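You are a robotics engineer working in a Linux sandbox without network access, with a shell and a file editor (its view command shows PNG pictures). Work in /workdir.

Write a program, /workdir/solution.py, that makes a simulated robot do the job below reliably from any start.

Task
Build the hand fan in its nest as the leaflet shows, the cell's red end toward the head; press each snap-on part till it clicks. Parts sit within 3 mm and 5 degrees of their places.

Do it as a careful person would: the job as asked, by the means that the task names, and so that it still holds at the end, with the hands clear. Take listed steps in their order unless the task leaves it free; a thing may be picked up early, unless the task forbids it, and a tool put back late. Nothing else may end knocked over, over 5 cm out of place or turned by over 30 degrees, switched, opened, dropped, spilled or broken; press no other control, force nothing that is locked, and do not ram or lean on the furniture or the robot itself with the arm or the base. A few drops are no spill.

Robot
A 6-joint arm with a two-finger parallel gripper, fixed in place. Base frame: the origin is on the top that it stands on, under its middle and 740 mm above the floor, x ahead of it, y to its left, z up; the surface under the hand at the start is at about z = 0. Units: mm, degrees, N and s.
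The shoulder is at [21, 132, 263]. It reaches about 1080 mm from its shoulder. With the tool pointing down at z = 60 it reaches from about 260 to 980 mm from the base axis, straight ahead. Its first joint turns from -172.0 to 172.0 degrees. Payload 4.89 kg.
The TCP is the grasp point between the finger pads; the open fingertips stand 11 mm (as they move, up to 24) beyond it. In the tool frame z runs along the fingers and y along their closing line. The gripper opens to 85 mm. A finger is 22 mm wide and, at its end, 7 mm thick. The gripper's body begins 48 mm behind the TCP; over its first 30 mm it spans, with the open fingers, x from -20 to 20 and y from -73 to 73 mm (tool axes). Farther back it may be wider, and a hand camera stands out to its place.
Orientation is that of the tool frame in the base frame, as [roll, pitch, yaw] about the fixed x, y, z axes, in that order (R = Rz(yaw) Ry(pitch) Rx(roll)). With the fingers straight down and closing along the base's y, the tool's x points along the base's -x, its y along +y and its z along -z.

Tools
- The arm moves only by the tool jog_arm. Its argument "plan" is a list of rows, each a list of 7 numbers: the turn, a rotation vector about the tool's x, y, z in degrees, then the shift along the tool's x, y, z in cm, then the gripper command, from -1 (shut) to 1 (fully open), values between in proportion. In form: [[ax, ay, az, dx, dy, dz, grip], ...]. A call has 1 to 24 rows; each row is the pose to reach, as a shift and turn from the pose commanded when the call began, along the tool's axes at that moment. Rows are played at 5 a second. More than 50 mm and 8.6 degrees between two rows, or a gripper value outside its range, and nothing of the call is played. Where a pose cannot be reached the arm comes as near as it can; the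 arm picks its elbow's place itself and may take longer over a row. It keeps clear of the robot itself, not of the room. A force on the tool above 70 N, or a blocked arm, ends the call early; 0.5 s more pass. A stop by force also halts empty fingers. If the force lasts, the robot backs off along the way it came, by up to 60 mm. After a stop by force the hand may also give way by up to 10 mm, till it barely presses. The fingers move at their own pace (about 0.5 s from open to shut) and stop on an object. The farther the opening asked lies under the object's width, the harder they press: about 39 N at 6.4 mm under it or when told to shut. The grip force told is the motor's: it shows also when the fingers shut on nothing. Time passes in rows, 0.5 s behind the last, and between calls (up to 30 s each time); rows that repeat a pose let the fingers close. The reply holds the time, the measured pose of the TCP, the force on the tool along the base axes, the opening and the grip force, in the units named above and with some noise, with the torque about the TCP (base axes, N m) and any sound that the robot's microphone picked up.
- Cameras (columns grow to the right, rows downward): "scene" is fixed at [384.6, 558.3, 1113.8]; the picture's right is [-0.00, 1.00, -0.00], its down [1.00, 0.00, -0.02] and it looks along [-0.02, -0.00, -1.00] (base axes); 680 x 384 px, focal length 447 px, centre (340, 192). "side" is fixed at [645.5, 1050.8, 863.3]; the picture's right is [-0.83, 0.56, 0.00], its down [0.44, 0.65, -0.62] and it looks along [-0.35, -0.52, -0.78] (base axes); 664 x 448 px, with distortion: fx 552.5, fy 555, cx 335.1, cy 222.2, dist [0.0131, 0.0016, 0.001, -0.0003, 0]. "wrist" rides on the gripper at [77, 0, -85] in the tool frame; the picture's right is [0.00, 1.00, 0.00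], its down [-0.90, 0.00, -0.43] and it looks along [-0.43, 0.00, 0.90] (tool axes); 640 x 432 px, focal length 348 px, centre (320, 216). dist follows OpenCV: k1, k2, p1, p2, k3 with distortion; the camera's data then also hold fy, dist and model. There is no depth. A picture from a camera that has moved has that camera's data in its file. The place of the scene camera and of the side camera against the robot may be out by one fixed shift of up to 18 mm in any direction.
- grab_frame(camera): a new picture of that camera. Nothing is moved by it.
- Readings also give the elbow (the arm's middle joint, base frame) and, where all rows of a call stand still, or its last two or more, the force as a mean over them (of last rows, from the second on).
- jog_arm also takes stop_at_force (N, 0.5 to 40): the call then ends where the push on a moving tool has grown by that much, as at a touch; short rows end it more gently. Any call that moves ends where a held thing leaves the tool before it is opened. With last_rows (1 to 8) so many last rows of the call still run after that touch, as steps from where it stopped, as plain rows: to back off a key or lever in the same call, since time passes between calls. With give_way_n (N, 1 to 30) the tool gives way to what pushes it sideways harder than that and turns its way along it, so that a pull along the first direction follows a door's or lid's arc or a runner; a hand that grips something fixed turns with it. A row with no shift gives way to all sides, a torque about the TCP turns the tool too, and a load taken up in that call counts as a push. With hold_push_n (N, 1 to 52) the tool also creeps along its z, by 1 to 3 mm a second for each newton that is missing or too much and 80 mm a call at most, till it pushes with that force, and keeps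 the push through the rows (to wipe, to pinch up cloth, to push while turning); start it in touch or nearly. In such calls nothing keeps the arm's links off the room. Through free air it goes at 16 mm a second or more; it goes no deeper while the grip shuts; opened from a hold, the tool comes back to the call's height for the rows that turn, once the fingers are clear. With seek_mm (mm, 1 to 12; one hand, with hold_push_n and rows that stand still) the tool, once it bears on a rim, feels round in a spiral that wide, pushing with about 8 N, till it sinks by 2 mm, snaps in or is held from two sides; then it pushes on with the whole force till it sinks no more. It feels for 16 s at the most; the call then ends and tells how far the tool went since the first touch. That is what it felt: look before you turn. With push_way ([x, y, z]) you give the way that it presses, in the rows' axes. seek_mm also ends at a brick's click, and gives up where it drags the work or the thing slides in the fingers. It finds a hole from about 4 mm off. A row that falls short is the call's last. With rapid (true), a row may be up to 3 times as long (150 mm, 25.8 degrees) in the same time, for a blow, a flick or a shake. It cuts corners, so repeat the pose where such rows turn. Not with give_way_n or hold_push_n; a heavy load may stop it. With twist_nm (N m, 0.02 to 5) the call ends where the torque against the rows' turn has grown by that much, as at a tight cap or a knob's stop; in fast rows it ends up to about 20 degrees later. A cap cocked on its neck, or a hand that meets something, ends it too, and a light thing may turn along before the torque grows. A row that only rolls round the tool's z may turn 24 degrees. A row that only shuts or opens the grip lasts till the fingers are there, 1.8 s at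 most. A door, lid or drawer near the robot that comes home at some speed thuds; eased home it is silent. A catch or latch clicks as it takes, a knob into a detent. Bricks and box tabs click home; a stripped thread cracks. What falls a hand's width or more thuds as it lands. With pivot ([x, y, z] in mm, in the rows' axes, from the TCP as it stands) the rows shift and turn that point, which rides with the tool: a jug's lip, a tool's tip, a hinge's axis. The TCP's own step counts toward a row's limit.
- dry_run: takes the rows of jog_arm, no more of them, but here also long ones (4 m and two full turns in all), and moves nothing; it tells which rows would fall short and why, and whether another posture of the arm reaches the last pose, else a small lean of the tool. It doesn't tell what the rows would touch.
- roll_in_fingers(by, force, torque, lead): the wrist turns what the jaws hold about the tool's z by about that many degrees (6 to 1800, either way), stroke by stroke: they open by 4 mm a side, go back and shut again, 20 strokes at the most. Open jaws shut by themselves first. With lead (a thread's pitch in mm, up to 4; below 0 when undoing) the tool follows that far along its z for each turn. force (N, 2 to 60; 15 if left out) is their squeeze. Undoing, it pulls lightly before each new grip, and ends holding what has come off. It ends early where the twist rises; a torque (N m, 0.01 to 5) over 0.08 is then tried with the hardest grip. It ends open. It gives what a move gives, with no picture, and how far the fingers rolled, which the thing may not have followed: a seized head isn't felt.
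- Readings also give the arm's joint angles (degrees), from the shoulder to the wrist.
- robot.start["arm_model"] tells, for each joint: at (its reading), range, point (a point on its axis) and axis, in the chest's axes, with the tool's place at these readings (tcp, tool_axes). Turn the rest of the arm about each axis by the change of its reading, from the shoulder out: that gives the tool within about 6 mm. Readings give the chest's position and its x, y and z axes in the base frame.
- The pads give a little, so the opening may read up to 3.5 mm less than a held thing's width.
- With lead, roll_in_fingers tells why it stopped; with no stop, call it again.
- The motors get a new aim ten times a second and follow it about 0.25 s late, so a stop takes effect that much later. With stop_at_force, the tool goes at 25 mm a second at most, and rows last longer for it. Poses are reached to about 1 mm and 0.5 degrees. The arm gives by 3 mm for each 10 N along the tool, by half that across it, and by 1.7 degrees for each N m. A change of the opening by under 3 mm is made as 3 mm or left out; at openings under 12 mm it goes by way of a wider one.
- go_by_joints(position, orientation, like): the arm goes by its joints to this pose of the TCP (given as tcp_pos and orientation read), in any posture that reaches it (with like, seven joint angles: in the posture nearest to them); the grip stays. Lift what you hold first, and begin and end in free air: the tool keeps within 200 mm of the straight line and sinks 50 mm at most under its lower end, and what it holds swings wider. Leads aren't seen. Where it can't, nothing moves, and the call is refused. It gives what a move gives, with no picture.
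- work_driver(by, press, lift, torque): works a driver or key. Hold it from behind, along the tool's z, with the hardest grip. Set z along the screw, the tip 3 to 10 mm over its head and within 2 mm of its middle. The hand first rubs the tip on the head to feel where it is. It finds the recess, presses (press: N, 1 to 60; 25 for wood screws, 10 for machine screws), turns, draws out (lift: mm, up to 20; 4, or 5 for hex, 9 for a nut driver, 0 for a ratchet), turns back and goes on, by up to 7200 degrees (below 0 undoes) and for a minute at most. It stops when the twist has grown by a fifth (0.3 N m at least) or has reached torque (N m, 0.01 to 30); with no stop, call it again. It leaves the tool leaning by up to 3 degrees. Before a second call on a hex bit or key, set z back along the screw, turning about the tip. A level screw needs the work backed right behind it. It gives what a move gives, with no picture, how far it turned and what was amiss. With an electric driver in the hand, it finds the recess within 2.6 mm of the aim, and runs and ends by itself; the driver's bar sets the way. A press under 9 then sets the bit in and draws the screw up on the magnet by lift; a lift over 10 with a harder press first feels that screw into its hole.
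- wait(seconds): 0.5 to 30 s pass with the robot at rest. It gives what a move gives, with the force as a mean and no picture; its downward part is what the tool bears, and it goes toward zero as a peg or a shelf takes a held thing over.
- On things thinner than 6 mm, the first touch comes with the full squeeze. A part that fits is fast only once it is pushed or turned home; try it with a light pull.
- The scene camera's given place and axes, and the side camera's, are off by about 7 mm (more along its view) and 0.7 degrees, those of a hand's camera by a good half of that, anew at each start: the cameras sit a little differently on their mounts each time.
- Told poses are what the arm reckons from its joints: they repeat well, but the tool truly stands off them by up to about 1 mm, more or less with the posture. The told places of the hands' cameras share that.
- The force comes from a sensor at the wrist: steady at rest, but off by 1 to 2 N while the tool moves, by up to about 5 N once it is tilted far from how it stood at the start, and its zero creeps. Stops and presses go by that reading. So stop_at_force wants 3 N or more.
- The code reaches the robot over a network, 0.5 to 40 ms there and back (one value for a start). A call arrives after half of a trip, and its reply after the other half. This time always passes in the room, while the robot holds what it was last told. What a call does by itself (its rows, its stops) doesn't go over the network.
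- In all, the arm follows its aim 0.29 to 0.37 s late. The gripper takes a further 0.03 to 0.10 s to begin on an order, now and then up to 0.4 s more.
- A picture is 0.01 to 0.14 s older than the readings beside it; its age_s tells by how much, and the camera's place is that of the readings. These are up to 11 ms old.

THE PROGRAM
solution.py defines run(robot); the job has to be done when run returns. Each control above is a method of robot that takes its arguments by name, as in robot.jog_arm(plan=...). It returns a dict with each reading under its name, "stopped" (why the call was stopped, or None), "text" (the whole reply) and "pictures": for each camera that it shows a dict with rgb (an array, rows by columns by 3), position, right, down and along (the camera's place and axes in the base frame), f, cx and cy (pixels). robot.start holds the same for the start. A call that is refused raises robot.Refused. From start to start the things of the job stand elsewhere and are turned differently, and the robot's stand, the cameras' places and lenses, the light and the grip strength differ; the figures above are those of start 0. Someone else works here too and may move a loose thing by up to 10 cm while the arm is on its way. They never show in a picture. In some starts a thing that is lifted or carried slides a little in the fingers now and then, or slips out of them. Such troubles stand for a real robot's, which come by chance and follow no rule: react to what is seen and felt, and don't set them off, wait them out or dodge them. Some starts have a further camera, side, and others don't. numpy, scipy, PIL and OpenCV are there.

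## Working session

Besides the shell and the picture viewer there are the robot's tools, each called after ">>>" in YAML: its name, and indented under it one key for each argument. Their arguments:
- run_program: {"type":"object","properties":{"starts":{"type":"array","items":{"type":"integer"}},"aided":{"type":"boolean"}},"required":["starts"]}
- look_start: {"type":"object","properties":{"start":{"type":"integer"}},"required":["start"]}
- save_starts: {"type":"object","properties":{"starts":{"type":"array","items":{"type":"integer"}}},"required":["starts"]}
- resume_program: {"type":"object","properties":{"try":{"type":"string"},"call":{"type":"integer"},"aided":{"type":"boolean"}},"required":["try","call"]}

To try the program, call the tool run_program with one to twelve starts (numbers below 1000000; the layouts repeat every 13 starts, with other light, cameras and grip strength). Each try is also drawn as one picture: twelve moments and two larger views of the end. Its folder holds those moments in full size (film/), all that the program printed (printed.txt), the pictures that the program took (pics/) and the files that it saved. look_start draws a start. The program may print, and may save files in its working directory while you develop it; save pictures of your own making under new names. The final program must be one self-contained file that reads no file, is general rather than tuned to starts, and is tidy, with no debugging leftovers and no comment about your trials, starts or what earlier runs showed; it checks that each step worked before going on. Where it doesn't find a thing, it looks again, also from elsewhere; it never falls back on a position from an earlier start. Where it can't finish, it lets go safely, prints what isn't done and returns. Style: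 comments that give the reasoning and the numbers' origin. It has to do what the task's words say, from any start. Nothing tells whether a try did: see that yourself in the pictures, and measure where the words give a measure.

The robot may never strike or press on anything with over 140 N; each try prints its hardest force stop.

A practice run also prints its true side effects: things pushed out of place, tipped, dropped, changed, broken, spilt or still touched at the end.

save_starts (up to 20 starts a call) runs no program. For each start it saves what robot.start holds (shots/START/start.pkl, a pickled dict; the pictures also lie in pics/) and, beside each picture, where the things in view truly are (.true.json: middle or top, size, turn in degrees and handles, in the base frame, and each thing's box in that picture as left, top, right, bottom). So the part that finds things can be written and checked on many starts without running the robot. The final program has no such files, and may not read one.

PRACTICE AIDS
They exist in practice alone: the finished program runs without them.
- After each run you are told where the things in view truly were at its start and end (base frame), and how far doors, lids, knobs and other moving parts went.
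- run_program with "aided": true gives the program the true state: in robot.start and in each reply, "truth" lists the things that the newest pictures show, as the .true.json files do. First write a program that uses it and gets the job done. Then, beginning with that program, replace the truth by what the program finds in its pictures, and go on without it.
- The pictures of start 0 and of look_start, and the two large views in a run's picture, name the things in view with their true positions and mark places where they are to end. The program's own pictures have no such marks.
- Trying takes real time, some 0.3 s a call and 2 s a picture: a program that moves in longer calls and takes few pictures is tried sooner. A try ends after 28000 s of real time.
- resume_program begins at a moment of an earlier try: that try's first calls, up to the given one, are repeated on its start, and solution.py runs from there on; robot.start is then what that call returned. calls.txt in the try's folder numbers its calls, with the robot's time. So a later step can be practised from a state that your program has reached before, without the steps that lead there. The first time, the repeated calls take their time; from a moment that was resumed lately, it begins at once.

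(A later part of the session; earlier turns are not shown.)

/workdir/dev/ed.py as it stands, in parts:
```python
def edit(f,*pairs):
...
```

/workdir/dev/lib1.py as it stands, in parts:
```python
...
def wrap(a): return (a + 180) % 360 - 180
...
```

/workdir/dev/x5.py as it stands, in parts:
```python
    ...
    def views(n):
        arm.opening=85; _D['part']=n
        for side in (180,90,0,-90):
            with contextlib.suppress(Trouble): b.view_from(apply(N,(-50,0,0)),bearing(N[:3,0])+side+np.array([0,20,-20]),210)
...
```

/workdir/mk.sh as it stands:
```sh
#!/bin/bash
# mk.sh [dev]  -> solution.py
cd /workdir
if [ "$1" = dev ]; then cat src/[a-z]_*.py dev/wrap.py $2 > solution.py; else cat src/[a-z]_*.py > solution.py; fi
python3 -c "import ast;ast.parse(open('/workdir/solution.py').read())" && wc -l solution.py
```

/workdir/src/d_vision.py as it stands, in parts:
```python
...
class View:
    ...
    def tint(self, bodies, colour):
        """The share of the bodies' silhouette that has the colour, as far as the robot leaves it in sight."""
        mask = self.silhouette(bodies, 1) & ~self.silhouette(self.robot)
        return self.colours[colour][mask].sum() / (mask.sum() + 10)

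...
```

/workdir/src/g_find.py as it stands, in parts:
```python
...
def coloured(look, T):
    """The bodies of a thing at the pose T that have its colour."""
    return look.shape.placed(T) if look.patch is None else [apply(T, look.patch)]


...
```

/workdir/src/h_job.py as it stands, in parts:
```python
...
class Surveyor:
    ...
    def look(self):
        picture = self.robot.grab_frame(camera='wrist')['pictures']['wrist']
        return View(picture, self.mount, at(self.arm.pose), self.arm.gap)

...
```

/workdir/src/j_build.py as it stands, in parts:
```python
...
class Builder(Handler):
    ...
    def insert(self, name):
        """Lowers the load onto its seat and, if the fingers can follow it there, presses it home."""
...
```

```bash
cd /workdir && cat src/j_build.py dev/wrap.py dev/res.py dev/lg.sh dev/ed.py
```

```text
# ---------------------------------------------------------------- building the fan

HARDEST = 55  # N; snap fits take up to 45 N, and the robot stops itself at 70 N
CATCH = 14  # N; enough to slide a part down a chamfer, and harmless on a rim


class Builder(Handler):
    def placings(self, base, seats, held, width):
        """Those of a part's seats in the base at which the robot has room when it holds the part so."""
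        # The grips were chosen to clear the fixtures and what is in them, by less than a relief could tell.
        hand, relief = hand_points(round(width + 7)), self.room.relief(2, [base, 'nest', 'board', 'cell'])
        tools = [self.room[base] @ seat @ inv(held) for seat in seats]
        return [seat for seat, W in zip(seats, tools)
                if self.arm.linkage.margin(W) > 3 and self.room.fits(W, hand, relief, 40)]

    def seats(self, name, held):
        """A part's poses in its base; a round part is turned so that the camera is over the handle if it can be."""
        if LOOKS[name].period == 360:
            return [PARTS[name].seat]
        return [PARTS[name].seat @ turn(Z, yaw - bearing(held[0, :3])) for yaw in (180, 160, 200, 135, 225, 90, 270, 0)]

    def refit(self, base, views):
        """Measures the holder, the nest, or the fan, which lies level in the nest but has some play in it."""
        if base == 'holder':
            return self.sight(base, views[0], 5, 3)
        shape, T = self.room.things[base]
        # The camera's height is known no better than the tool's, so the height has some freedom in the fit.
        F, support = refine(views, shape, T, (1, 1, 0.4, 0.15, 0.15, 0.7), (5, 3, 2, 1.5))
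        if support < 0.4:
            raise Trouble(f'the {base} is not where it should be')
        self.room.things[base] = shape, flat(at(F), bearing(F[:3, 0]), T[2, 3])
        return self.room[base]

    def gate(self, T):
        """A pose beside the nest on the way to T, so that a load is not carried along over the open fan."""
        N = self.room['nest']
        side = apply(inv(N), at(self.arm.goal))[1]
        return [N @ shift(0, np.clip(side, -130, 130)) @ inv(N) @ T] if abs(side) > 60 else []

    def aim(self, base, seats, height):
        """Brings the load this high over a seat. Gives the tool pose that would seat it, from one picture of both."""
        seats = self.placings(base, seats, self.held, self.width)
        tools = [shift(z=height) @ self.room[base] @ seat @ inv(self.held) for seat in seats]
        seat = seats[self.go(*tools) if base == 'holder' else self.go(*tools, via=self.gate)]
        view = self.look()
        self.in_hand(view)
        return self.refit(base, [view]) @ seat @ inv(self.held)

    def left(self, W):
        """How far the tool still is over W."""
        return self.arm.pose[2, 3] - W[2, 3]

    def press(self, W, limit, slack=2.5, past=2.5):
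        """Goes down to W and past it in steps of 1.5 mm, or 5 N, till a click. The limit holds within the slack of W."""
        arm = self.arm
        for _ in range(60):
            if arm.clicked or self.left(W) < -past or arm.push > (limit if self.left(W) < slack else CATCH):
                break
            # The hand gives way to side forces, so that a chamfer can lead the part; while free, it keeps over W.
            x, y, _ = 0.7 * (arm.force / (2 * STIFFNESS) + (at(W) - at(arm.pose)) * (arm.push < 3))
            arm.call([shift(x, y, -1.5) @ arm.goal])
        arm.ease()

    def probe(self, base, W, limit):
        """Presses toward W; where the part catches, it is lifted and tried a little to each side. True once it is in."""
        arm = self.arm
        rings = [r * heading(a) for r in (0.6, 1.2) for a in (0, 180, 90, 270, 45, 225, 135, 315)]
        for number, offset in enumerate([0 * X] + rings):
            aside = pose(self.room[base][:3, :3] @ offset) @ W
            if number:
                arm.settle(shift(z=self.left(W) + 2.5) @ aside)
            # A snap begins 1 mm over W, and rims catch from 4 mm up. If the part stops between the two wherever
            # it is tried, it sits lower in the fingers than it was taken to.
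            slack = 2.5 if number < 5 else 4
            self.press(aside, limit, slack)
            if arm.clicked or self.left(W) < slack:
                return True
        return False

    def stand_board(self):
        """The board lies flat but goes in upright, so it is taken at a slant and stood in the holder's slot."""
        self.locate('holder')
        H = self.room['holder']
        yaws = bearing(at(H) - self.arm.linkage.origin) + np.array([180, 135, 225, 90, 270, 0])
        H, support = identify([self.view_from(at(H), yaws, 200)], LOOKS['holder'], H)
        if support < 0.4:
            self.lose('holder')
            raise Trouble('the holder is no longer where it was seen')
        self.room.things['holder'] = HOLDER, H
        # The fingers' corners go near the top edge, so that they stay over the slot's posts. To get at the edges of
        # a board that lies on its back they have to brush the bench.
        lying, tips = (LOOKS['board'].lying, 1) if self.room['board'][2, 0] > 0 else (BOARD_ON_BACK, -0.5)
        grips = [grip_at(8, tips, 26, 0, lean, lying) for lean in (40, 35)]
        self.take_suited('board', [grip for grip in grips if self.placings('holder', SLOTS, inv(grip.tool), 26)])
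        self.slot_board()

    def slot_board(self):
        W = self.aim('holder', SLOTS, 16)
        self.arm.settle(shift(z=10.5) @ W)
        if not self.probe('holder', W, 4):
            raise Trouble('the board misses the slot of the holder')
        self.let_go()
        self.enter('board', W @ self.held, STANDING_BOARD)

    def pick(self, name):
        base = 'nest' if name == 'shell' else 'fan'
        self.take_suited(name, [grip for grip in upright_grips(name)
                                if self.placings(base, self.seats(name, inv(grip.tool)), inv(grip.tool), grip.width)])

    def insert(self, name):
        """Lowers the load onto its seat and, if the fingers can follow it there, presses it home."""
        arm, part = self.arm, PARTS[name]
        stroke = part.mouth - part.seat[2, 3]
        W = self.aim('nest' if name == 'shell' else 'fan', self.seats(name, self.held), stroke + 8)
        if name == 'tail':
            # It has to pass the handle's end, 1.5 mm off, before it comes in over the tab.
            outboard = pose(-1.5 * self.room['fan'][:3, 0]) @ W
            arm.settle(shift(z=stroke + 2) @ outboard)
            self.press(outboard, CATCH, past=-15.5)
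            arm.call([pose(at(W) - at(outboard)) @ arm.goal])
        else:
            arm.settle(shift(z=stroke + 2) @ W)
        if name in ('shell', 'cell'):
            # The shell only lies in the nest. The fingers meet the shell's walls with the cell 6 mm over its seat.
            self.press(W, 4, 8.5)
            seated = self.left(W) < (2.5 if name == 'shell' else 8.5)
        else:
            # The board does not snap: it slides down its guides to the shell's floor.
            seated = self.probe('fan', W, CATCH if name == 'board' else HARDEST)
        if not seated:
            raise Trouble(f'the {name} does not go in')
        self.let_go()

    def push_home(self, name):
        """Presses a part that lies on its seat home with the fingertips; on the motor they straddle the shaft."""
        arm, part = self.arm, PARTS[name]
        arm.opening = 8 if name == 'motor' else 0
        tools = [self.room['fan'] @ part.seat @ grip_at(part.x, part.top, arm.opening, yaw).tool for yaw in (180, 0)]
        W = tools[self.go(*(shift(z=15) @ W for W in tools))]
        arm.feel(W[2, 3] - 3)
        self.press(W, HARDEST, 6)
        arm.rise(35)

    def on_seat(self, name):
        """Looks whether a part that was let go or lost over the nest lies on its seat."""
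        if name not in self.lost or self.room.beside_nest(self.lost[name]) > 0:
            return False
        look, views = STANDING_BOARD if name == 'board' else LOOKS[name], list(self.watch_nest().values())
        seat = self.refit('nest' if name == 'shell' else 'fan', views) @ PARTS[name].seat
        # Until it is pressed, the cell lies aslant on its spring contact, its middle 5 mm up.
        rise, slant = (7, 12) if name == 'cell' else (2.5, 3.5)
        guesses = [seat @ shift(z=rise / 2) @ turn(Z, yaw) @ turn(Y, pitch)
                   for yaw in (range(0, 72, 4) if name == 'rotor' else [0]) for pitch in np.linspace(-slant, slant, 7)]
        T = search(views, look.shape, guesses, lattice(2, 1, rise / 2))[0]
        freedom = (2, 2, 2, 2 * (name != 'cell'), 2, 2 * bool(look.period))
        T, support = refine(views, look.shape, T, freedom, (3, 2, 1.5))
        # The task allows 3 mm and 5 degrees.
        error = inv(seat) @ T
        yaw = abs(bearing(error[:3, 0])) * (look.period == 360)
        if (support < 0.5 or norm(error[:2, 3]) > 2 or abs(error[2, 3]) > rise or yaw > 3.5
                or error[2, 2] < np.cos(np.radians(slant))):
            return False
        if name == 'shell':
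            self.room.things['fan'] = SHELL, flat(at(T), bearing(T[:3, 0]), NEST_TOP)
        return True

    def recover(self):
        """Gets the hand free after a step has failed."""
        arm = self.arm
        arm.ease()
        if self.load and (arm.clicked or not self.holding()):
            self.let_go()
        else:
            if not self.load:
                arm.grip(max(arm.opening, arm.gap + 4))
            arm.rise(30)

    def advance(self, name):
        """Does the next thing that the part needs; True once it is fitted."""
        if self.load:
            self.put_aside()
        elif self.arm.clicked:
            return True
        elif self.on_seat(name):
            if not PARTS[name].top:
                return True
            self.push_home(name)
        else:
            self.locate(name)
            T = self.room[name]
            # A board that lies flat on the bench can be stood up whichever face is on top.
            if name == 'board' and (self.looks[name] is LOOKS[name] or T[2, 0] < -0.98 and T[2, 3] < 3):
                self.stand_board()
            elif not self.fallen(name):
                self.pick(name)
                self.insert(name)
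            elif not self.take(name, fallen_grips(name, T)):
                raise Missing(f'the hand cannot get at the {name} where it has fallen')
        return False

    def install(self, name):
        self.arm.clicked, self.failed = False, []
        for _ in range(30):
            try:
                if self.advance(name):
                    break
            except Trouble as trouble:
                print(f'{name}: {trouble}')
                with contextlib.suppress(Trouble):
                    self.recover()
        else:
            raise Missing(f'the {name} could not be fitted')
        self.loose.remove(name)
        if name != 'shell':
            shape, T = self.room.things['fan']
            self.room.things['fan'] = shape.plus(BOARD_TOP if name == 'board' else LOOKS[name].shape, PARTS[name].seat), T
        with contextlib.suppress(Trouble):
            self.earlier = self.watch_nest()
            self.refit('fan', list(self.earlier.values()))

    def leave(self):
        """Ends with the hand empty and clear; a load that is left over is lowered till it bears."""
        with contextlib.suppress(Trouble):
            if self.load:
                self.put_aside()
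        with contextlib.suppress(Trouble):
            if self.load:
                self.arm.feel(0, 3)
                self.let_go()
                self.arm.rise(60)


def run(robot):
    builder, to_do = Builder(robot), list(PARTS)
    try:
        builder.survey()
        while to_do:
            builder.install(to_do[0])
            to_do.pop(0)
        print('The fan is built.')
    except (Trouble, Missing) as trouble:
        print(f'Stopped: {trouble}. Not fitted: {", ".join(to_do)}.')
    builder.leave()

# ================= dev wrapper
import pickle,time as _time,traceback,sys
np.set_printoptions(suppress=True,precision=2,linewidth=200)
import builtins
_LOG=open('log.txt','w')
def log(*a): builtins.print(*a,file=_LOG,flush=True)
def print(*a): builtins.print(*a); log('>>>',*a)
_D=dict(n=0,job=None,calls=0,truth={},W=None)
def _desc(T): return '%s yaw %.1f tilt %s'%(at(T),bearing(T[:3,0]),six_of(inv(flat(at(T),bearing(T[:3,0])))@T)[3:5])
def _flush(v):
    im=cv2.resize(v.rgb.astype(np.uint8),None,fx=2,fy=2,interpolation=cv2.INTER_CUBIC)
    for s,P in list(v.items.values())[-14:]:
        _,u,n=v.outline(s,P)
        if len(u):
            for p,d in zip(u,v.nearest_edges(u,n,1.5)):
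                cv2.circle(im,tuple(np.round(((p+.5)*2-.5)*8).astype(int)),8,(255,0,255) if abs(d)<1 else (255,200,0),-1,cv2.LINE_AA,3)
    cv2.imwrite(v.name+'.jpg',im[:,:,::-1],[1,85])
def _tr(r):
    t=r.get('truth') or []
    return {x['name'].split()[-1].replace('loop','tail'):x for x in (t['things'] if isinstance(t,dict) else t)}
class _Robot:
    def __init__(s,r): s.r=r; s.start=r.start; s.Refused=r.Refused
    def __getattr__(s,k):
        def f(**kw):
            _D['calls']+=1; r=getattr(s.r,k)(**kw)
            if k=='grab_frame': _D['last']=r
            if k=='dry_run' and 'fall short' in r['text']: log('   dry',r['text'][:150].replace('\n',' '))
            if k=='jog_arm' and (r['stopped'] and 'as was asked' not in r['stopped'] or r.get('heard') not in (None,'snap')): log('   #%d'%_D['calls'],'STOP',r['stopped'],'HEARD',r.get('heard'),'F',r['wrist_force'],'gap',r['finger_gap'],'tcp',r['tcp_pos'])
            return r
        return f
_look0=Surveyor.look
def _look(self):
    v=_look0(self); r=dict(_D['last']); r['finger_gap']=self.arm.gap; r['mount']=self.mount; r['tcp']=self.arm.pose; _D['n']+=1
    f=sys._getframe(1)
    while f.f_code.co_name in('view_from','<listcomp>','<dictcomp>','views_round','watch_nest'): f=f.f_back
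    v.name='%03d_%s_%s'%(_D['n'],f.f_code.co_name,_D.get('part','')); v.items={}; r['things']={k:T for k,(s,T) in self.room.things.items()}
    r['load'],r['held'],r['call']=getattr(self,'load',None),getattr(self,'held',None),_D['calls']
    pickle.dump(r,open(v.name+'.pkl','wb')); t=_tr(r); _D['truth'].update(t)
    if r['load'] in t:
        x=t[r['load']]; log('   truth in hand',apply(inv(v.hand),x['centre']),'yaw %.0f'%((x['yaw']-bearing(v.hand[:3,0]))%360),'tilt',x.get('tilt'))
    return v
Surveyor.look=_look
_refine=refine
def _name(shape):
    return next((k for k,v in globals().items() if v is shape and k.isupper()),'FAN')
def _note(who,views,shape,T,R,s,extra=''):
    log('   fit',who,_name(shape),[getattr(v,'name','')[:3] for v in views],_desc(R),'moved',six_of(inv(T)@R),'sup %.2f'%s,extra)
    for v in views:
        if hasattr(v,'items'): v.items[_name(shape)]=(shape,R); _flush(v)
def refine(views,shape,T,*a,**k):
    R,s=_refine(views,shape,T,*a,**k); who=sys._getframe(1).f_code.co_name
    if who not in ('<listcomp>','<genexpr>','measure','best','measure_fallen') and not (who=='calibrate' and len(views)==1): _note(who,views,shape,T,R,s)
    return R,s
_measure=measure
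def measure(views,look,T,*a):
    R,s=_measure(views,look,T,*a); who=sys._getframe(1).f_code.co_name
    if who=='sight': _note(who,views,look.shape,T,R,s,'tint %.2f'%views[0].tint(coloured(look,R),look.colour))
    return R,s
def _trace(cls,name,before=None,after=None):
    f=getattr(cls,name)
    def g(self,*a,**k):
        if before: before(self,*a)
        r=f(self,*a,**k)
        if after: after(self,r,*a)
        return r
    setattr(cls,name,g)
def _inst(self,n):
    _D['part']=n; log('==',n,'call',_D['calls'],'t',self.arm.reading['time'])
    pickle.dump(dict(mount=self.mount,things={k:T for k,(s,T) in self.room.things.items()},loose=self.loose,stations=self.stations,call=_D['calls']),open(f'state_{n}.pk','wb'))
_trace(Builder,'install',_inst)
_trace(Builder,'__init__',None,lambda s,r,*a:_D.update(job=s))
_trace(Builder,'aim',None,lambda s,W,*a:_D.update(W=W))
_trace(Builder,'push_home',lambda s,n:(log('  push_home'),_D.update(W=s.room['fan']@PARTS[n].seat@grip_at(PARTS[n].x,PARTS[n].top,0,180).tool)))
def _press0(s,W,*a): _D['steps']=[]; _D['PW']=W
def _call1(s,r,*a):
    if _D.get('steps') is not None:
        j=_D['job']; R=j.room['fan' if 'fan' in j.room.things else 'nest'][:3,:3]; d=(at(s.pose)-at(_D['W']))@R; F=s.force@R
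        _D['steps'].append((F[2],'%.1f(%.1f,%.1f)'%(d[2],d[0],d[1])+('F%.0f,%.0f,%.0f'%(F[2],F[0],F[1]) if F[2]>2.5 else '')))
def _ease0(s):
    S=_D.get('steps')
    if S:
        k=next((i for i,x in enumerate(S) if x[0]>2.5),len(S)); S=[x[1] for x in S[max(0,k-1):]]
        log('  press',' '.join(S if len(S)<9 else S[:5]+['..']+S[-3:]),'CLICK'*s.clicked,'gap',s.gap)
    _D['steps']=None
def _letgo0(s):
    n=s.load
    if s.arm.clicked and 0:
        s.arm.ease(); v=s.look(); sh=LOOKS[n].shape
        T,a=_refine([v],sh,v.hand@s.held,(1.5,.5,.15,.3,.5,1),(5,3,2,1.5),v.hand@shift(z=20)); v.hide(sh,T)
        S,b=_refine([v],*s.room.things['fan'],(1.5,1.5,.7,.5,.5,1),(5,3,2,1.5)); v.items.update(a=(sh,T),b=(s.room.things['fan'][0],S)); _flush(v)
        log('  BIAS',n,apply(inv(S@PARTS[n].seat),at(T)),'fan moved',six_of(inv(s.room['fan'])@S)[:3],'%.2f %.2f'%(a,b))
_trace(Builder,'press',_press0); _trace(Arm,'call',None,_call1); _trace(Handler,'let_go',_letgo0)
_trace(Arm,'ease',_ease0)
_trace(Handler,'take',None,lambda s,r,n,g:log('  take',n,r,r and 'lean %.0f'%np.degrees(np.arccos(min(1,-s.arm.goal[2,2]))),'gap',s.arm.gap,'call',_D['calls']))
_trace(Handler,'put_aside',None,lambda s,r,*a:log('  put aside',at(s.arm.goal)))
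_trace(Surveyor,'find_all',None,lambda s,r,ns,v:log('  find_all missing',[n for n in ns if n not in s.room.things]))
_trace(Builder,'on_seat',None,lambda s,r,n:r and log('  on seat',n))
_mf=measure_fallen
def measure_fallen(views,masks,look,*a):
    t=_time.process_time(); T,s=_mf(views,masks,look,*a); C=apply(T,look.shape.corners); n=_name(look.shape).lower(); x=_D['truth'].get(n,{})
    log('  FALLEN',n,[v.name[:3] for v in views],'at',((C.min(0)+C.max(0))/2).round(1),'tilt %.0f'%np.degrees(np.arccos(np.clip(T[2,2],-1,1))),'sup %.2f'%s,'true',x.get('centre'),x.get('tilt'),'%.0fs'%(_time.process_time()-t))
    for v in views: v.items[n]=(look.shape,T); _flush(v)
    return T,s
_run=run
def run(robot):
    t=_time.process_time()
    try: _run(_Robot(robot))
    except Exception: log(traceback.format_exc()); print('CRASH',traceback.format_exc()[-200:])
    j=_D['job']; log('mount',six_of(j.mount),'time',j.arm.reading['time'],'cpu %.0f'%(_time.process_time()-t),'pictures',_D['n'],'calls',_D['calls'])
    pickle.dump(dict(mount=j.mount,things={k:T for k,(s,T) in j.room.things.items()}),open('final.pkl','wb'))

# ---- resume harness
def resumed(robot,state,start):
    s=pickle.load(open(state,'rb')); s0=pickle.load(open(f'/workdir/shots/{start}/start.pkl','rb'))
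    r=_Robot(robot); now=dict(robot.start)
    r.start={**s0,**{k:v for k,v in now.items() if k not in('pictures','arm_model')}}
    b=Builder(r); b.mount=s['mount']; b.loose=list(s['loose'])
    shapes={**{k:l.shape for k,l in LOOKS.items()},'nest':NEST,'leaflet':LEAFLET,'stand':STAND}
    fan=SHELL
    for n,p in PARTS.items():
        if n!='shell' and n not in b.loose: fan=fan.plus(BOARD_TOP if n=='board' else LOOKS[n].shape,p.seat)
    shapes['fan']=fan
    b.room.things={k:(shapes[k],T) for k,T in s['things'].items()}
    return b
#!/bin/bash
# short log: lg.sh run [from-part]
grep -v "fit sight\|truth in hand\|fit refit\|fit find\|take .* False\|fit in_hand.*sup 0.[6-9]\|take .* True lean [0-5] " /workdir/runs/$1/log.txt | sed -n "/== ${2:-shell}/,\$p" | sed -E 's/\[ ?-?[0-9. -]+\] yaw [-0-9.]+ tilt \[[^]]*\] moved/moved/; s/ +/ /g' | cut -c1-${3:-150}
def edit(f,*pairs):
    f='/workdir/'+f; s=open(f).read()
    for a,b in pairs:
        if isinstance(a,tuple):
            i=s.index(a[0]); j=s.index(a[1],i) if a[1] else len(s); s=s[:i]+b+s[j:]
        else:
            assert a in s,(f,a[:60]); s=s.replace(a,b)
    open(f,'w').write(s)
```

```bash
cd /workdir && ./mk.sh dev && cp -r src old/src4
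```

```text
1844 solution.py
```

>>> run_program:
  starts: [14,16,17]
  aided: true

```text
start 14: the program ran to its end; ended at 443 s after 286 calls; force stops 0; side effects: none; picture: runs/036_start14/film.png
truly, at the start (base frame, mm): rear shell middle [405.0, -42.0, 23.0], turned -69.0 degrees; circuit board middle [777.0, -448.0, 3.0], turned 113.0 degrees; fan motor middle [352.0, 98.0, 12.0], turned -170.0 degrees; small rotor middle [198.0, 54.0, 8.0], turned 135.0 degrees; battery cell middle [653.0, -418.0, 15.0], turned -57.0 degrees; handle cover middle [681.0, -296.0, 10.0], turned -121.0 degrees; speed knob middle [839.0, -423.0, 5.0], turned -144.0 degrees; tail loop middle [380.0, -298.0, 12.0], turned -138.0 degrees; front guard middle [426.0, -411.0, 6.0], turned 59.0 degrees; hub cap middle [747.0, -210.0, 5.0], turned -102.0 degrees; shell rest middle [404.0, -108.0, 8.0], turned -15.0 degrees; hand fan leaflet middle [787.0, 7.0, 133.0], turned -46.0 degrees
truly, at the end (base frame, mm): rear shell middle [589.0, -189.0, 33.0], turned -45.0 degrees; circuit board middle [548.0, -406.0, 3.0], turned 157.0 degrees; fan motor middle [622.0, -155.0, 29.0], turned 56.0 degrees; small rotor middle [623.0, -155.0, 41.0], turned -32.0 degrees; battery cell middle [653.0, -418.0, 15.0], turned -57.0 degrees; handle cover middle [681.0, -296.0, 10.0], turned -121.0 degrees; speed knob middle [839.0, -423.0, 5.0], turned -144.0 degrees; tail loop middle [380.0, -298.0, 12.0], turned -138.0 degrees; front guard middle [426.0, -411.0, 6.0], turned 59.0 degrees; hub cap middle [747.0, -210.0, 5.0], turned -102.0 degrees; cell holder middle [641.0, -399.0, 7.0], turned -57.0 degrees; shell rest middle [404.0, -108.0, 8.0],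 turned -15.0 degrees
board: stopped in row 14: the held thing left the tool; the commanded pose is now the measured one
board: the board is no longer where it was seen
CRASH      ~~~~~~~~~~~~~^^^^^^^^^^^^^^^^^^^^^^^^^^^^^^
  File "solution.py", line 413, in tint
    return self.colours[colour][mask].sum() / (mask.sum() + 10)
           ~~~~~~~~~~~~^^^^^^^^
KeyError: None

start 16: the program ran to its end; ended at 300 s after 200 calls; force stops 0; side effects: none; picture: runs/036_start16/film.png
truly, at the start (base frame, mm): rear shell middle [249.0, -405.0, 26.0], turned -40.0 degrees; circuit board middle [172.0, -837.0, 3.0], turned -90.0 degrees; fan motor middle [323.0, -218.0, 12.0], turned 59.0 degrees; small rotor middle [274.0, -110.0, 8.0], turned 131.0 degrees; battery cell middle [171.0, -677.0, 15.0], turned -104.0 degrees; handle cover middle [332.0, -647.0, 10.0], turned 74.0 degrees; speed knob middle [434.0, -714.0, 5.0], turned -39.0 degrees; tail loop middle [190.0, -144.0, 12.0], turned -155.0 degrees; front guard middle [372.0, -800.0, 6.0], turned 98.0 degrees; hub cap middle [273.0, -831.0, 5.0], turned -145.0 degrees; shell rest middle [301.0, -330.0, 8.0], turned -90.0 degrees; cell holder middle [177.0, -655.0, 7.0], turned -104.0 degrees; hand fan leaflet middle [560.0, -440.0, 133.0], turned -84.0 degrees
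truly, at the end (base frame, mm): rear shell middle [332.0, -500.0, 33.0], turned -90.0 degrees; circuit board middle [172.0, -837.0, 3.0], turned -90.0 degrees; fan motor middle [380.0, -500.0, 29.0], turned -122.0 degrees; small rotor middle [308.0, -494.0, 47.0], turned -119.0 degrees; battery cell middle [171.0, -677.0, 15.0], turned -104.0 degrees; handle cover middle [332.0, -647.0, 10.0], turned 74.0 degrees; speed knob middle [434.0, -714.0, 5.0], turned -39.0 degrees; tail loop middle [190.0, -144.0, 12.0], turned -155.0 degrees; front guard middle [372.0, -800.0, 6.0], turned 98.0 degrees; hub cap middle [273.0, -831.0, 5.0], turned -145.0 degrees; shell rest middle [301.0, -330.0, 8.0], turned -90.0 degrees; cell holder middle [177.0, -655.0, 7.0], turned -104.0 degrees; hand fan leaflet middle [560.0, -440.0, 133.0], turned -84.0 degrees
rotor: stopped in row 10: the held thing left the tool; the commanded pose is now the measured one
CRASH      ~~~~~~~~~~~~~^^^^^^^^^^^^^^^^^^^^^^^^^^^^^^
  File "solution.py", line 413, in tint
    return self.colours[colour][mask].sum() / (mask.sum() + 10)
           ~~~~~~~~~~~~^^^^^^^^
KeyError: None

start 17: the program ran to its end; ended at 1032 s after 789 calls; force stops 0; side effects: none; picture: runs/036_start17/film.png
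truly, at the start (base frame, mm): rear shell middle [179.0, 393.0, 24.0], turned 85.0 degrees; circuit board middle [231.0, 768.0, 3.0], turned 88.0 degrees; fan motor middle [422.0, 623.0, 12.0], turned -30.0 degrees; small rotor middle [168.0, 267.0, 8.0], turned 84.0 degrees; battery cell middle [345.0, 734.0, 15.0], turned 97.0 degrees; handle cover middle [132.0, 698.0, 10.0], turned 98.0 degrees; speed knob middle [398.0, 843.0, 5.0], turned -32.0 degrees; tail loop middle [400.0, 307.0, 12.0], turned -49.0 degrees; front guard middle [148.0, 858.0, 7.0], turned 176.0 degrees; hub cap middle [480.0, 600.0, 5.0], turned 44.0 degrees; shell rest middle [246.0, 396.0, 8.0], turned 96.0 degrees
truly, at the end (base frame, mm): rear shell middle [217.0, 550.0, 33.0], turned 90.0 degrees; circuit board middle [226.0, 550.0, 35.0], turned 90.0 degrees; fan motor middle [170.0, 550.0, 29.0], turned -32.0 degrees; small rotor middle [169.0, 550.0, 41.0], turned 76.0 degrees; battery cell middle [267.0, 550.0, 34.0], turned 90.0 degrees; handle cover middle [261.0, 550.0, 45.0], turned 90.0 degrees; speed knob middle [241.0, 550.0, 54.0], turned -32.0 degrees; tail loop middle [317.0, 550.0, 36.0], turned 90.0 degrees; front guard middle [170.0, 550.0, 57.0], turned 176.0 degrees; hub cap middle [171.0, 550.0, 64.0], turned -149.0 degrees; shell rest middle [246.0, 396.0, 8.0], turned 96.0 degrees; hand fan leaflet middle [-53.0, 547.0, 133.0], turned 89.0 degrees; cell holder middle [348.0, 712.0, 7.0], turned 97.0 degrees
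tail: the tail has slid in the fingers
cap: stopped in row 5: the held thing left the tool; the commanded pose is now the measured one
CRASH      ~~~~~~~~~~~~~^^^^^^^^^^^^^^^^^^^^^^^^^^^^^^
  File "solution.py", line 413, in tint
    return self.colours[colour][mask].sum() / (mask.sum() + 10)
           ~~~~~~~~~~~~^^^^^^^^
KeyError: None
```

```bash
cd /workdir && python3 - <<'E'
import sys; sys.path.insert(0,'dev')
from ed import edit
edit('dev/wrap.py',("'tint %.2f'%views[0].tint(coloured(look,R),look.colour))","'tint %.2f'%views[0].tint(coloured(look,R),look.colour) if look.colour else '')"))
E
for s in 14 16 17; do echo "#### $s"; dev/lg.sh 036_start$s shell 200 | grep -v "^ *File\|^ *~\|^ *\^" | tail -42; done
```

```text
#### 14
== shell call 39 t 54.1
 take shell True lean 7 gap 31.9 call 47
 press 1.6(0.3,0.6) 0.6(-0.1,-0.3)F3,1,1 0.6(-0.1,-0.5)F5,-1,1 gap 31.9
 fit on_seat SHELL ['016', '017', '018', '019'] moved [-0.15 -0.01 -0.27 -0.05 0.09 0.14] sup 0.85 
 on seat shell
== motor call 92 t 125.8
 press 2.3(-0.3,-0.3) 1.4(0.6,-0.5)F3,-0,1 1.3(0.5,-0.1)F5,-1,0 1.2(0.4,-0.1)F10,-1,1 1.2(0.5,-0.1)F12,-1,1 1.1(0.5,-0.1)F17,-1,3 1.1(0.5,-0.1)F20,-2,3 0.2(-0.1,0.2)F23,-3,5 CLICK gap 23.5
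== rotor call 137 t 189.9
 take rotor True lean 45 gap 22.0 call 145
 put aside [ 295.46 -369.44 69.2 ]
 press 1.1(-0.1,-0.1) 1.1(-0.1,-0.1)F5,-1,1 1.1(-0.1,-0.1)F10,-1,2 1.0(-0.1,0.1)F12,-1,1 1.0(-0.1,0.0)F17,-1,2 .. 0.9(-0.2,0.1)F26,0,3 0.8(-0.1,0.1)F31,-2,4 -0.1(-0.2,0.2)F31,-0,5 CLICK gap 21.5
== board call 204 t 287.0
 put aside [ 630.28 -529.79 60.3 ]
 take board True lean 35 gap 26.1 call 229
 #232 STOP stopped in row 14: the held thing left the tool; the commanded pose is now the measured one HEARD None F [-0.1, 0.6, -1.2] gap 15.7 tcp [645.9, -409.1, 71.9]
>>> board: stopped in row 14: the held thing left the tool; the commanded pose is now the measured one
 FALLEN board ['048', '049', '050'] at [ 613.4 -465.9 4.5] tilt 95 sup 0.94 true [613.0, -466.0, 3.0] 95 17s
>>> board: the board is no longer where it was seen
 FALLEN board ['056', '057', '058'] at [ 547.9 -405.6 4.3] tilt 90 sup 0.98 true [548.0, -406.0, 3.0] 90 17s
Traceback (most recent call last):
KeyError: None

>>> CRASH ~~~~~~~~~~~~~^^^^^^^^^^^^^^^^^^^^^^^^^^^^^^
 return self.colours[colour][mask].sum() / (mask.sum() + 10)
KeyError: None

mount [-2.42 5. -2.57 -0.13 0.17 0.14] time 442.8 cpu 58 pictures 59 calls 286
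#### 16
== shell call 45 t 58.7
 press 1.0(0.0,-0.4) 0.8(0.3,-0.5)F5,1,1 gap 31.2
 fit on_seat SHELL ['018', '019', '020', '021'] moved [ 0.04 -0.04 -0.27 0.01 0.06 0.1 ] sup 0.87 
 on seat shell
== motor call 98 t 135.4
 press 1.5(0.2,0.1) 1.3(0.3,-0.1)F3,0,1 1.2(0.4,-0.3)F8,-0,2 1.2(0.3,-0.2)F10,1,-0 1.1(0.4,-0.4)F15,-1,4 .. 1.0(0.4,-0.3)F22,-1,3 1.0(0.4,-0.3)F24,-1,4 -0.1(0.6,0.1)F24,-2,2 CLICK gap 23.6
== rotor call 144 t 200.6
 take rotor True lean 25 gap 21.7 call 152
 put aside [ 122.38 -474.41 70.8 ]
 #171 STOP stopped in row 10: the held thing left the tool; the commanded pose is now the measured one HEARD None F [0.4, 0.2, -0.4] gap 11.2 tcp [321.3, -505.0, 102.6]
>>> rotor: stopped in row 10: the held thing left the tool; the commanded pose is now the measured one
 fit on_seat ROTOR ['037', '038', '039', '040'] moved [-0.24 0.03 0.04 -0.76 0.18 -0.34] sup 0.28 
 FALLEN rotor ['041', '042', '043', '044'] at [ 308.1 -493.8 44.6] tilt 27 sup 0.84 true [308.0, -494.0, 47.0] 27 8s
Traceback (most recent call last):
KeyError: None

>>> CRASH ~~~~~~~~~~~~~^^^^^^^^^^^^^^^^^^^^^^^^^^^^^^
 return self.colours[colour][mask].sum() / (mask.sum() + 10)
KeyError: None

mount [ 0.31 1.46 6.26 0.26 0.05 -0.08] time 300.2 cpu 33 pictures 45 calls 200
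#### 17
 press -0.5(-0.2,0.0)F5,0,1 -0.6(-0.4,-0.4)F8,1,1 -0.7(-0.3,-0.2)F10,-0,-1 -1.8(-0.4,-0.4)F13,1,3 CLICK gap 0.0
== knob call 409 t 513.6
 fit in_hand KNOB ['080'] moved [-0.44 0.06 0.17 -0.12 0.28 -0.19] sup 0.51 
 press 5.3(0.0,0.7) 5.0(-0.2,-0.1)F3,0,1 4.8(-0.4,-0.1)F5,-0,2 1.8(-0.3,-0.1) 1.7(-0.4,-0.2)F5,-0,2 .. 1.4(-0.7,-0.3)F22,1,4 1.3(-0.8,-0.2)F26,2,2 0.4(-0.3,0.3)F26,-1,3 CLICK gap 15.6
== tail call 454 t 561.6
 fit in_hand TAIL ['087'] moved [-0.42 0.21 -0.23 0.14 0.77 0.33] sup 0.40 
 fit in_hand TAIL ['087'] moved [ 0.28 0.31 -0.22 -0.13 0.96 0.36] sup 0.54 
>>> tail: the tail has slid in the fingers
 put aside [428.3 550.1 65.4]
 FALLEN tail ['091', '092', '093'] at [428.6 550. 13.6] tilt 2 sup 0.57 true [428.0, 550.0, 12.0] 0 25s
 press 15.2(-1.8,0.3) gap 34.3
 press 2.4(-0.7,0.2) 1.9(-0.2,-0.8)F4,-1,1 1.8(-0.4,-0.7)F7,1,-0 1.8(-0.4,-0.8)F9,-1,2 1.7(-0.6,-0.8)F14,2,1 .. 1.6(-0.8,-1.1)F23,2,3 1.6(-0.7,-1.1)F25,-0,3 0.7(-0.4,-0.8)F28,1,2 CLICK gap 34.3
== guard call 552 t 711.4
 press 1.4(-0.0,0.1) 1.3(-0.0,-0.0)F5,1,1 1.3(0.1,-0.1)F8,1,2 1.2(0.3,-0.3)F12,-1,2 1.2(0.4,-0.3)F14,-0,1 1.1(0.3,-0.3)F19,3,3 1.0(0.3,-0.4)F22,1,3 -0.0(0.6,0.2)F24,1,4 CLICK gap 23.9
== cap call 594 t 756.2
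 #605 STOP stopped in row 5: the held thing left the tool; the commanded pose is now the measured one HEARD None F [-0.4, 0.5, 0.3] gap 22.1 tcp [448.8, 602.7, 57.7]
>>> cap: stopped in row 5: the held thing left the tool; the commanded pose is now the measured one
 FALLEN cap ['113', '114', '115'] at [470.8 608.3 5.1] tilt 0 sup 0.81 true [471.0, 608.0, 5.0] 0 3s
 fit in_hand CAP ['118'] moved [-2.2 -0.13 0.06 -0.01 -0.07 -0. ] sup 0.53 
 press 5.6(0.0,-0.5) 5.2(-0.2,0.3)F3,0,-0 5.2(-0.4,0.0)F7,-0,1 5.1(-0.5,-0.2)F10,0,2 4.5(-0.9,-0.1)F13,1,1 .. -0.9(1.1,0.0)F30,3,3 -1.1(1.3,0.0)F32,3,4 -2.9(1.3,0.4)F33,3,3 gap 31.2
 fit on_seat CAP ['119', '120', '121', '122'] moved [ 0.78 -0.66 1.92 -1.89 -10.08 0. ] sup 0.50 
 FALLEN cap ['123', '124', '125', '126'] at [170.4 549.5 64.2] tilt 15 sup 0.49 true [171.0, 550.0, 64.0] 14 3s
 find_all missing []
 find_all missing []
Traceback (most recent call last):
KeyError: None

>>> CRASH ~~~~~~~~~~~~~^^^^^^^^^^^^^^^^^^^^^^^^^^^^^^
 return self.colours[colour][mask].sum() / (mask.sum() + 10)
KeyError: None

mount [ 0.23 1.31 6.88 0.11 -0.06 -0.07] time 1032.2 cpu 77 pictures 155 calls 789
```

```bash
cd /workdir && sed -n '/== cap/,$p' runs/036_start17/log.txt | cut -c1-260 | head -40; sed -n '/== tail/,/== guard/p' runs/036_start17/log.txt | cut -c1-220 | head -20; grep -n "FALLEN\|fit locate\|fit sight" runs/036_start14/log.txt | tail -8 | cut -c1-220; ls runs/036_start17/*.jpg | sed -n '80,130p' | xargs -n1 basename | tr '\n' ' '; cat dev/mc.py dev/mj.py
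```

```text
== cap call 594 t 756.2
   fit sight CAP ['108'] [479.64 600.13   0.07] yaw 0.0 tilt [0. 0.] moved [ 0.22  0.28 -0.06  0.    0.    0.  ] sup 0.97 tint 0.97
   fit sight CAP ['109'] [479.72 600.05   0.03] yaw 0.0 tilt [0. 0.] moved [ 0.08 -0.09 -0.03  0.    0.    0.  ] sup 0.87 tint 0.97
  take cap True lean 0 gap 32.0 call 603
   #605 STOP stopped in row 5: the held thing left the tool; the commanded pose is now the measured one HEARD None F [-0.4, 0.5, 0.3] gap 22.1 tcp [448.8, 602.7, 57.7]
>>> cap: stopped in row 5: the held thing left the tool; the commanded pose is now the measured one
  FALLEN cap ['113', '114', '115'] at [470.8 608.3   5.1] tilt 0 sup 0.81 true [471.0, 608.0, 5.0] 0 3s
   fit sight CAP ['116'] [470.88 608.58  -0.07] yaw -179.9 tilt [0. 0.] moved [-0.06 -0.29 -0.07  0.    0.   -0.  ] sup 0.91 tint 0.98
   fit sight CAP ['117'] [471.27 608.38  -0.08] yaw -179.9 tilt [0. 0.] moved [-0.39  0.21 -0.    0.    0.   -0.  ] sup 0.73 tint 0.97
  take cap True lean 0 gap 31.7 call 635
   truth in hand [-0.11 -0.02 16.7 ] yaw 210 tilt 0
   fit in_hand CAP ['118'] [167.15 549.92  72.48] yaw -0.4 tilt [ 0.28 -0.12] moved [-2.2  -0.13  0.06 -0.01 -0.07 -0.  ] sup 0.53 
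   fit in_hand CAP ['118'] [167.22 550.16  73.98] yaw -0.2 tilt [0.47 2.66] moved [-0.31  0.11  0.34  0.17  0.71  0.18] sup 0.65 
   fit refit FAN ['118'] [170.04 549.8   12.24] yaw 179.9 tilt [ 0.01 -0.01] moved [-0.38  0.18  0.04  0.01 -0.01 -0.  ] sup 0.85 
  press 5.6(0.0,-0.5) 5.2(-0.2,0.3)F3,0,-0 5.2(-0.4,0.0)F7,-0,1 5.1(-0.5,-0.2)F10,0,2 4.5(-0.9,-0.1)F13,1,1 .. -0.9(1.1,0.0)F30,3,3 -1.1(1.3,0.0)F32,3,4 -2.9(1.3,0.4)F33,3,3  gap 31.2
   fit refit FAN ['119', '120', '121', '122'] [169.66 549.88  12.3 ] yaw 179.9 tilt [-0.03 -0.05] moved [ 0.38 -0.08  0.1  -0.03 -0.05  0.08] sup 0.73 
   fit on_seat CAP ['119', '120', '121', '122'] [169.   549.54  58.51] yaw -179.9 tilt [ -1.91 -13.57] moved [  0.78  -0.66   1.92  -1.89 -10.08   0.  ] sup 0.50 
  FALLEN cap ['123', '124', '125', '126'] at [170.4 549.5  64.2] tilt 15 sup 0.49 true [171.0, 550.0, 64.0] 14 3s
  find_all missing []
  find_all missing []
Traceback (most recent call last):
  File "solution.py", line 1841, in run
    try: _run(_Robot(robot))
         ~~~~^^^^^^^^^^^^^^^
  File "solution.py", line 1728, in run
    builder.install(to_do[0])
    ~~~~~~~~~~~~~~~^^^^^^^^^^
  File "solution.py", line 1797, in g
    r=f(self,*a,**k)
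  File "solution.py", line 1695, in install
    if self.advance(name):
       ~~~~~~~~~~~~^^^^^^
  File "solution.py", line 1687, in advance
    elif not self.take(name, fallen_grips(name, T)):
             ~~~~~~~~~^^^^^^^^^^^^^^^^^^^^^^^^^^^^^
  File "solution.py", line 1797, in g
    r=f(self,*a,**k)
  File "solution.py", line 1391, in take
    G, T = T @ tool, self.sight(name, self.look(), 9, 36 if period < 360 else 12)
                     ~~~~~~~~~~^^^^^^^^^^^^^^^^^^^^^^^^^^^^^^^^^^^^^^^^^^^^^^^^^^
== tail call 454 t 561.6
   fit sight TAIL ['085'] [408.45 314.68   0.42] yaw 40.4 tilt [0. 0.] moved [ 0.84 -0.31  0.13  0.    0.   -0.16] sup 0.66 tint 0.97
   fit sight TAIL ['086'] [407.74 314.81   0.96] yaw 41.3 tilt [0. 0.] moved [-0.46  0.56  0.54  0.    0.    0.88] sup 0.65 tint 0.96
  take tail True lean 0 gap 34.3 call 462
   truth in hand [-0.07 -0.52 17.6 ] yaw 90 tilt 1
   fit in_hand TAIL ['087'] [305.65 549.38  56.85] yaw 179.9 tilt [-0.1   0.65] moved [-0.42  0.21 -0.23  0.14  0.77  0.33] sup 0.40 
   fit in_hand TAIL ['087'] [306.34 549.28  56.11] yaw 180.0 tilt [-0.39 -1.16] moved [ 0.28  0.31 -0.22 -0.13  0.96  0.36] sup 0.54 
>>> tail: the tail has slid in the fingers
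  put aside [428.3 550.1  65.4]
  FALLEN tail ['091', '092', '093'] at [428.6 550.   13.6] tilt 2 sup 0.57 true [428.0, 550.0, 12.0] 0 25s
   fit sight TAIL ['094'] [416.62 552.18   0.2 ] yaw 171.0 tilt [0. 0.] moved [ 0.73 -0.34  0.2   0.    0.    0.69] sup 0.61 tint 0.97
   fit sight TAIL ['095'] [417.03 551.6    0.73] yaw 171.5 tilt [0. 0.] moved [-0.49  0.51  0.53  0.    0.    0.46] sup 0.58 tint 0.96
  take tail True lean 0 gap 34.3 call 501
   truth in hand [-0.52 -0.02 15.9 ] yaw 90 tilt 0
   fit in_hand TAIL ['096'] [305.19 548.8   57.44] yaw -179.9 tilt [ 0.14 -0.04] moved [0.29 0.18 0.05 0.07 0.25 0.15] sup 0.67 
   fit in_hand TAIL ['096'] [305.3  548.81  57.56] yaw -180.0 tilt [ 0.09 -0.04] moved [0.18 0.17 0.17 0.01 0.25 0.09] sup 0.67 
   fit refit FAN ['096'] [169.73 549.95  12.78] yaw 179.8 tilt [0.01 0.05] moved [-0.09 -0.11  0.58  0.01  0.05 -0.03] sup 0.79 
  press 15.2(-1.8,0.3)  gap 34.3
  press 2.4(-0.7,0.2) 1.9(-0.2,-0.8)F4,-1,1 1.8(-0.4,-0.7)F7,1,-0 1.8(-0.4,-0.8)F9,-1,2 1.7(-0.6,-0.8)F14,2,1 .. 1.6(-0.8,-1.1)F23,2,3 1.6(-0.7,-1.1)F25,-0,3 0.7(-0.4,-0.8)F28,1,2 CLICK gap 34.3
   fit refit FAN ['097', '098', '099', '100'] [169.75 549.8   12.16] yaw 179.9 tilt [ 0.08 -0.  ] moved [-0.02  0.14 -0.04  0.08 -0.    0.06] sup 0.75 
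52:   fit sight BOARD ['043'] [ 621.27 -532.21    6.36] yaw 12.2 tilt [132.18  -0.  ] moved [ 0.21  0.52  0.47  0.39  0.   -0.03] sup 0.84 tint 0.96
53:   fit sight BOARD ['043'] [ 642.65 -527.55    6.44] yaw -167.6 tilt [132.18  -0.  ] moved [-0.11  0.03 -2.47  0.21  0.   -0.02] sup 0.66 tint 0.88
54:   fit sight BOARD ['044'] [ 620.86 -532.45    6.56] yaw 12.1 tilt [132.18  -0.  ] moved [ 0.17  0.15 -0.47 -0.12  0.    0.01] sup 0.92 tint 0.95
55:   fit sight BOARD ['044'] [ 643.46 -527.45    6.54] yaw -166.7 tilt [-132.18    0.  ] moved [-0.32  0.16 -3.72  1.17  0.   -0.09] sup 0.72 tint 0.83
59:  FALLEN board ['048', '049', '050'] at [ 613.4 -465.9    4.5] tilt 95 sup 0.94 true [613.0, -466.0, 3.0] 95 17s
61:   fit sight BOARD ['052'] [ 614.41 -482.09    6.2 ] yaw 63.0 tilt [132.18  -0.  ] moved [ -0.41   5.05  -5.34 -12.48   0.     0.98] sup 0.16 tint 0.01
62:   fit sight BOARD ['052'] [ 623.2  -460.95    6.17] yaw -105.4 tilt [132.18  -0.  ] moved [-0.29  1.75 -3.41 11.56  0.   -0.91] sup 0.19 tint 0.05
64:  FALLEN board ['056', '057', '058'] at [ 547.9 -405.6    4.3] tilt 90 sup 0.98 true [548.0, -406.0, 3.0] 90 17s
092_on_bench_tail.jpg 093_on_bench_tail.jpg 094_take_tail.jpg 095_take_tail.jpg 096_aim_tail.jpg 097_install_tail.jpg 098_install_tail.jpg 099_install_tail.jpg 100_install_tail.jpg 101_take_guard.jpg 102_take_guard.jpg 103_aim_guard.jpg 104_install_guard.jpg 105_install_guard.jpg 106_install_guard.jpg 107_install_guard.jpg 108_take_cap.jpg 109_take_cap.jpg 113_on_bench_cap.jpg 114_on_bench_cap.jpg 115_on_bench_cap.jpg 116_take_cap.jpg 117_take_cap.jpg 118_aim_cap.jpg 119_on_seat_cap.jpg 120_on_seat_cap.jpg 121_on_seat_cap.jpg 122_on_seat_cap.jpg 123_in_nest_cap.jpg 124_in_nest_cap.jpg 125_in_nest_cap.jpg 126_in_nest_cap.jpg import sys,cv2,numpy as np,pickle
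# usage: mc.py cols scale x0 y0 x1 y1 files... (crop in 640x432 px) -> dev/m1.png
cols=int(sys.argv[1]); sc=float(sys.argv[2]); x0,y0,x1,y1=map(int,sys.argv[3:7]); ims=[]
for f in sys.argv[7:]:
    im=cv2.resize(pickle.load(open(f,'rb'))['pictures']['wrist']['rgb'][:,:,::-1],None,fx=2,fy=2,interpolation=cv2.INTER_CUBIC) if f.endswith('pkl') else cv2.imread(f)
    if im.shape[1]==640: im=cv2.resize(im,None,fx=2,fy=2,interpolation=cv2.INTER_CUBIC)
    im=cv2.resize(im[2*y0:2*y1,2*x0:2*x1],None,fx=sc/2,fy=sc/2,interpolation=cv2.INTER_CUBIC if sc>2 else cv2.INTER_AREA); cv2.putText(im,f.split('/')[-1][:-4],(5,15),0,.5,(0,255,255)); ims.append(im)
while len(ims)%cols: ims.append(np.zeros_like(ims[0]))
cv2.imwrite('/workdir/dev/m1.png',np.vstack([np.hstack(ims[i:i+cols]) for i in range(0,len(ims),cols)]))
import sys,cv2,numpy as np,glob
# usage: mj.py cols scale files... -> dev/m1.png
cols=int(sys.argv[1]); sc=float(sys.argv[2]); ims=[]
for f in sys.argv[3:]:
    if f.endswith('pkl'):
        import pickle; im=cv2.resize(pickle.load(open(f,'rb'))['pictures']['wrist']['rgb'][:,:,::-1],None,fx=2,fy=2)
    else: im=cv2.imread(f)
    im=cv2.resize(im,None,fx=sc/2,fy=sc/2,interpolation=cv2.INTER_AREA); cv2.putText(im,f.split('/')[-1][:-4],(5,15),0,.5,(0,255,255)); ims.append(im)
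while len(ims)%cols: ims.append(np.zeros_like(ims[0]))
cv2.imwrite('/workdir/dev/m1.png',np.vstack([np.hstack(ims[i:i+cols]) for i in range(0,len(ims),cols)]))
```

```bash
cd /workdir && R=runs/036_start17 && python3 dev/mc.py 2 4 230 200 410 330 $R/118_aim_cap.pkl $R/118_aim_cap.jpg $R/087_aim_tail.pkl $R/087_aim_tail.jpg
```

```text
(no output)
```

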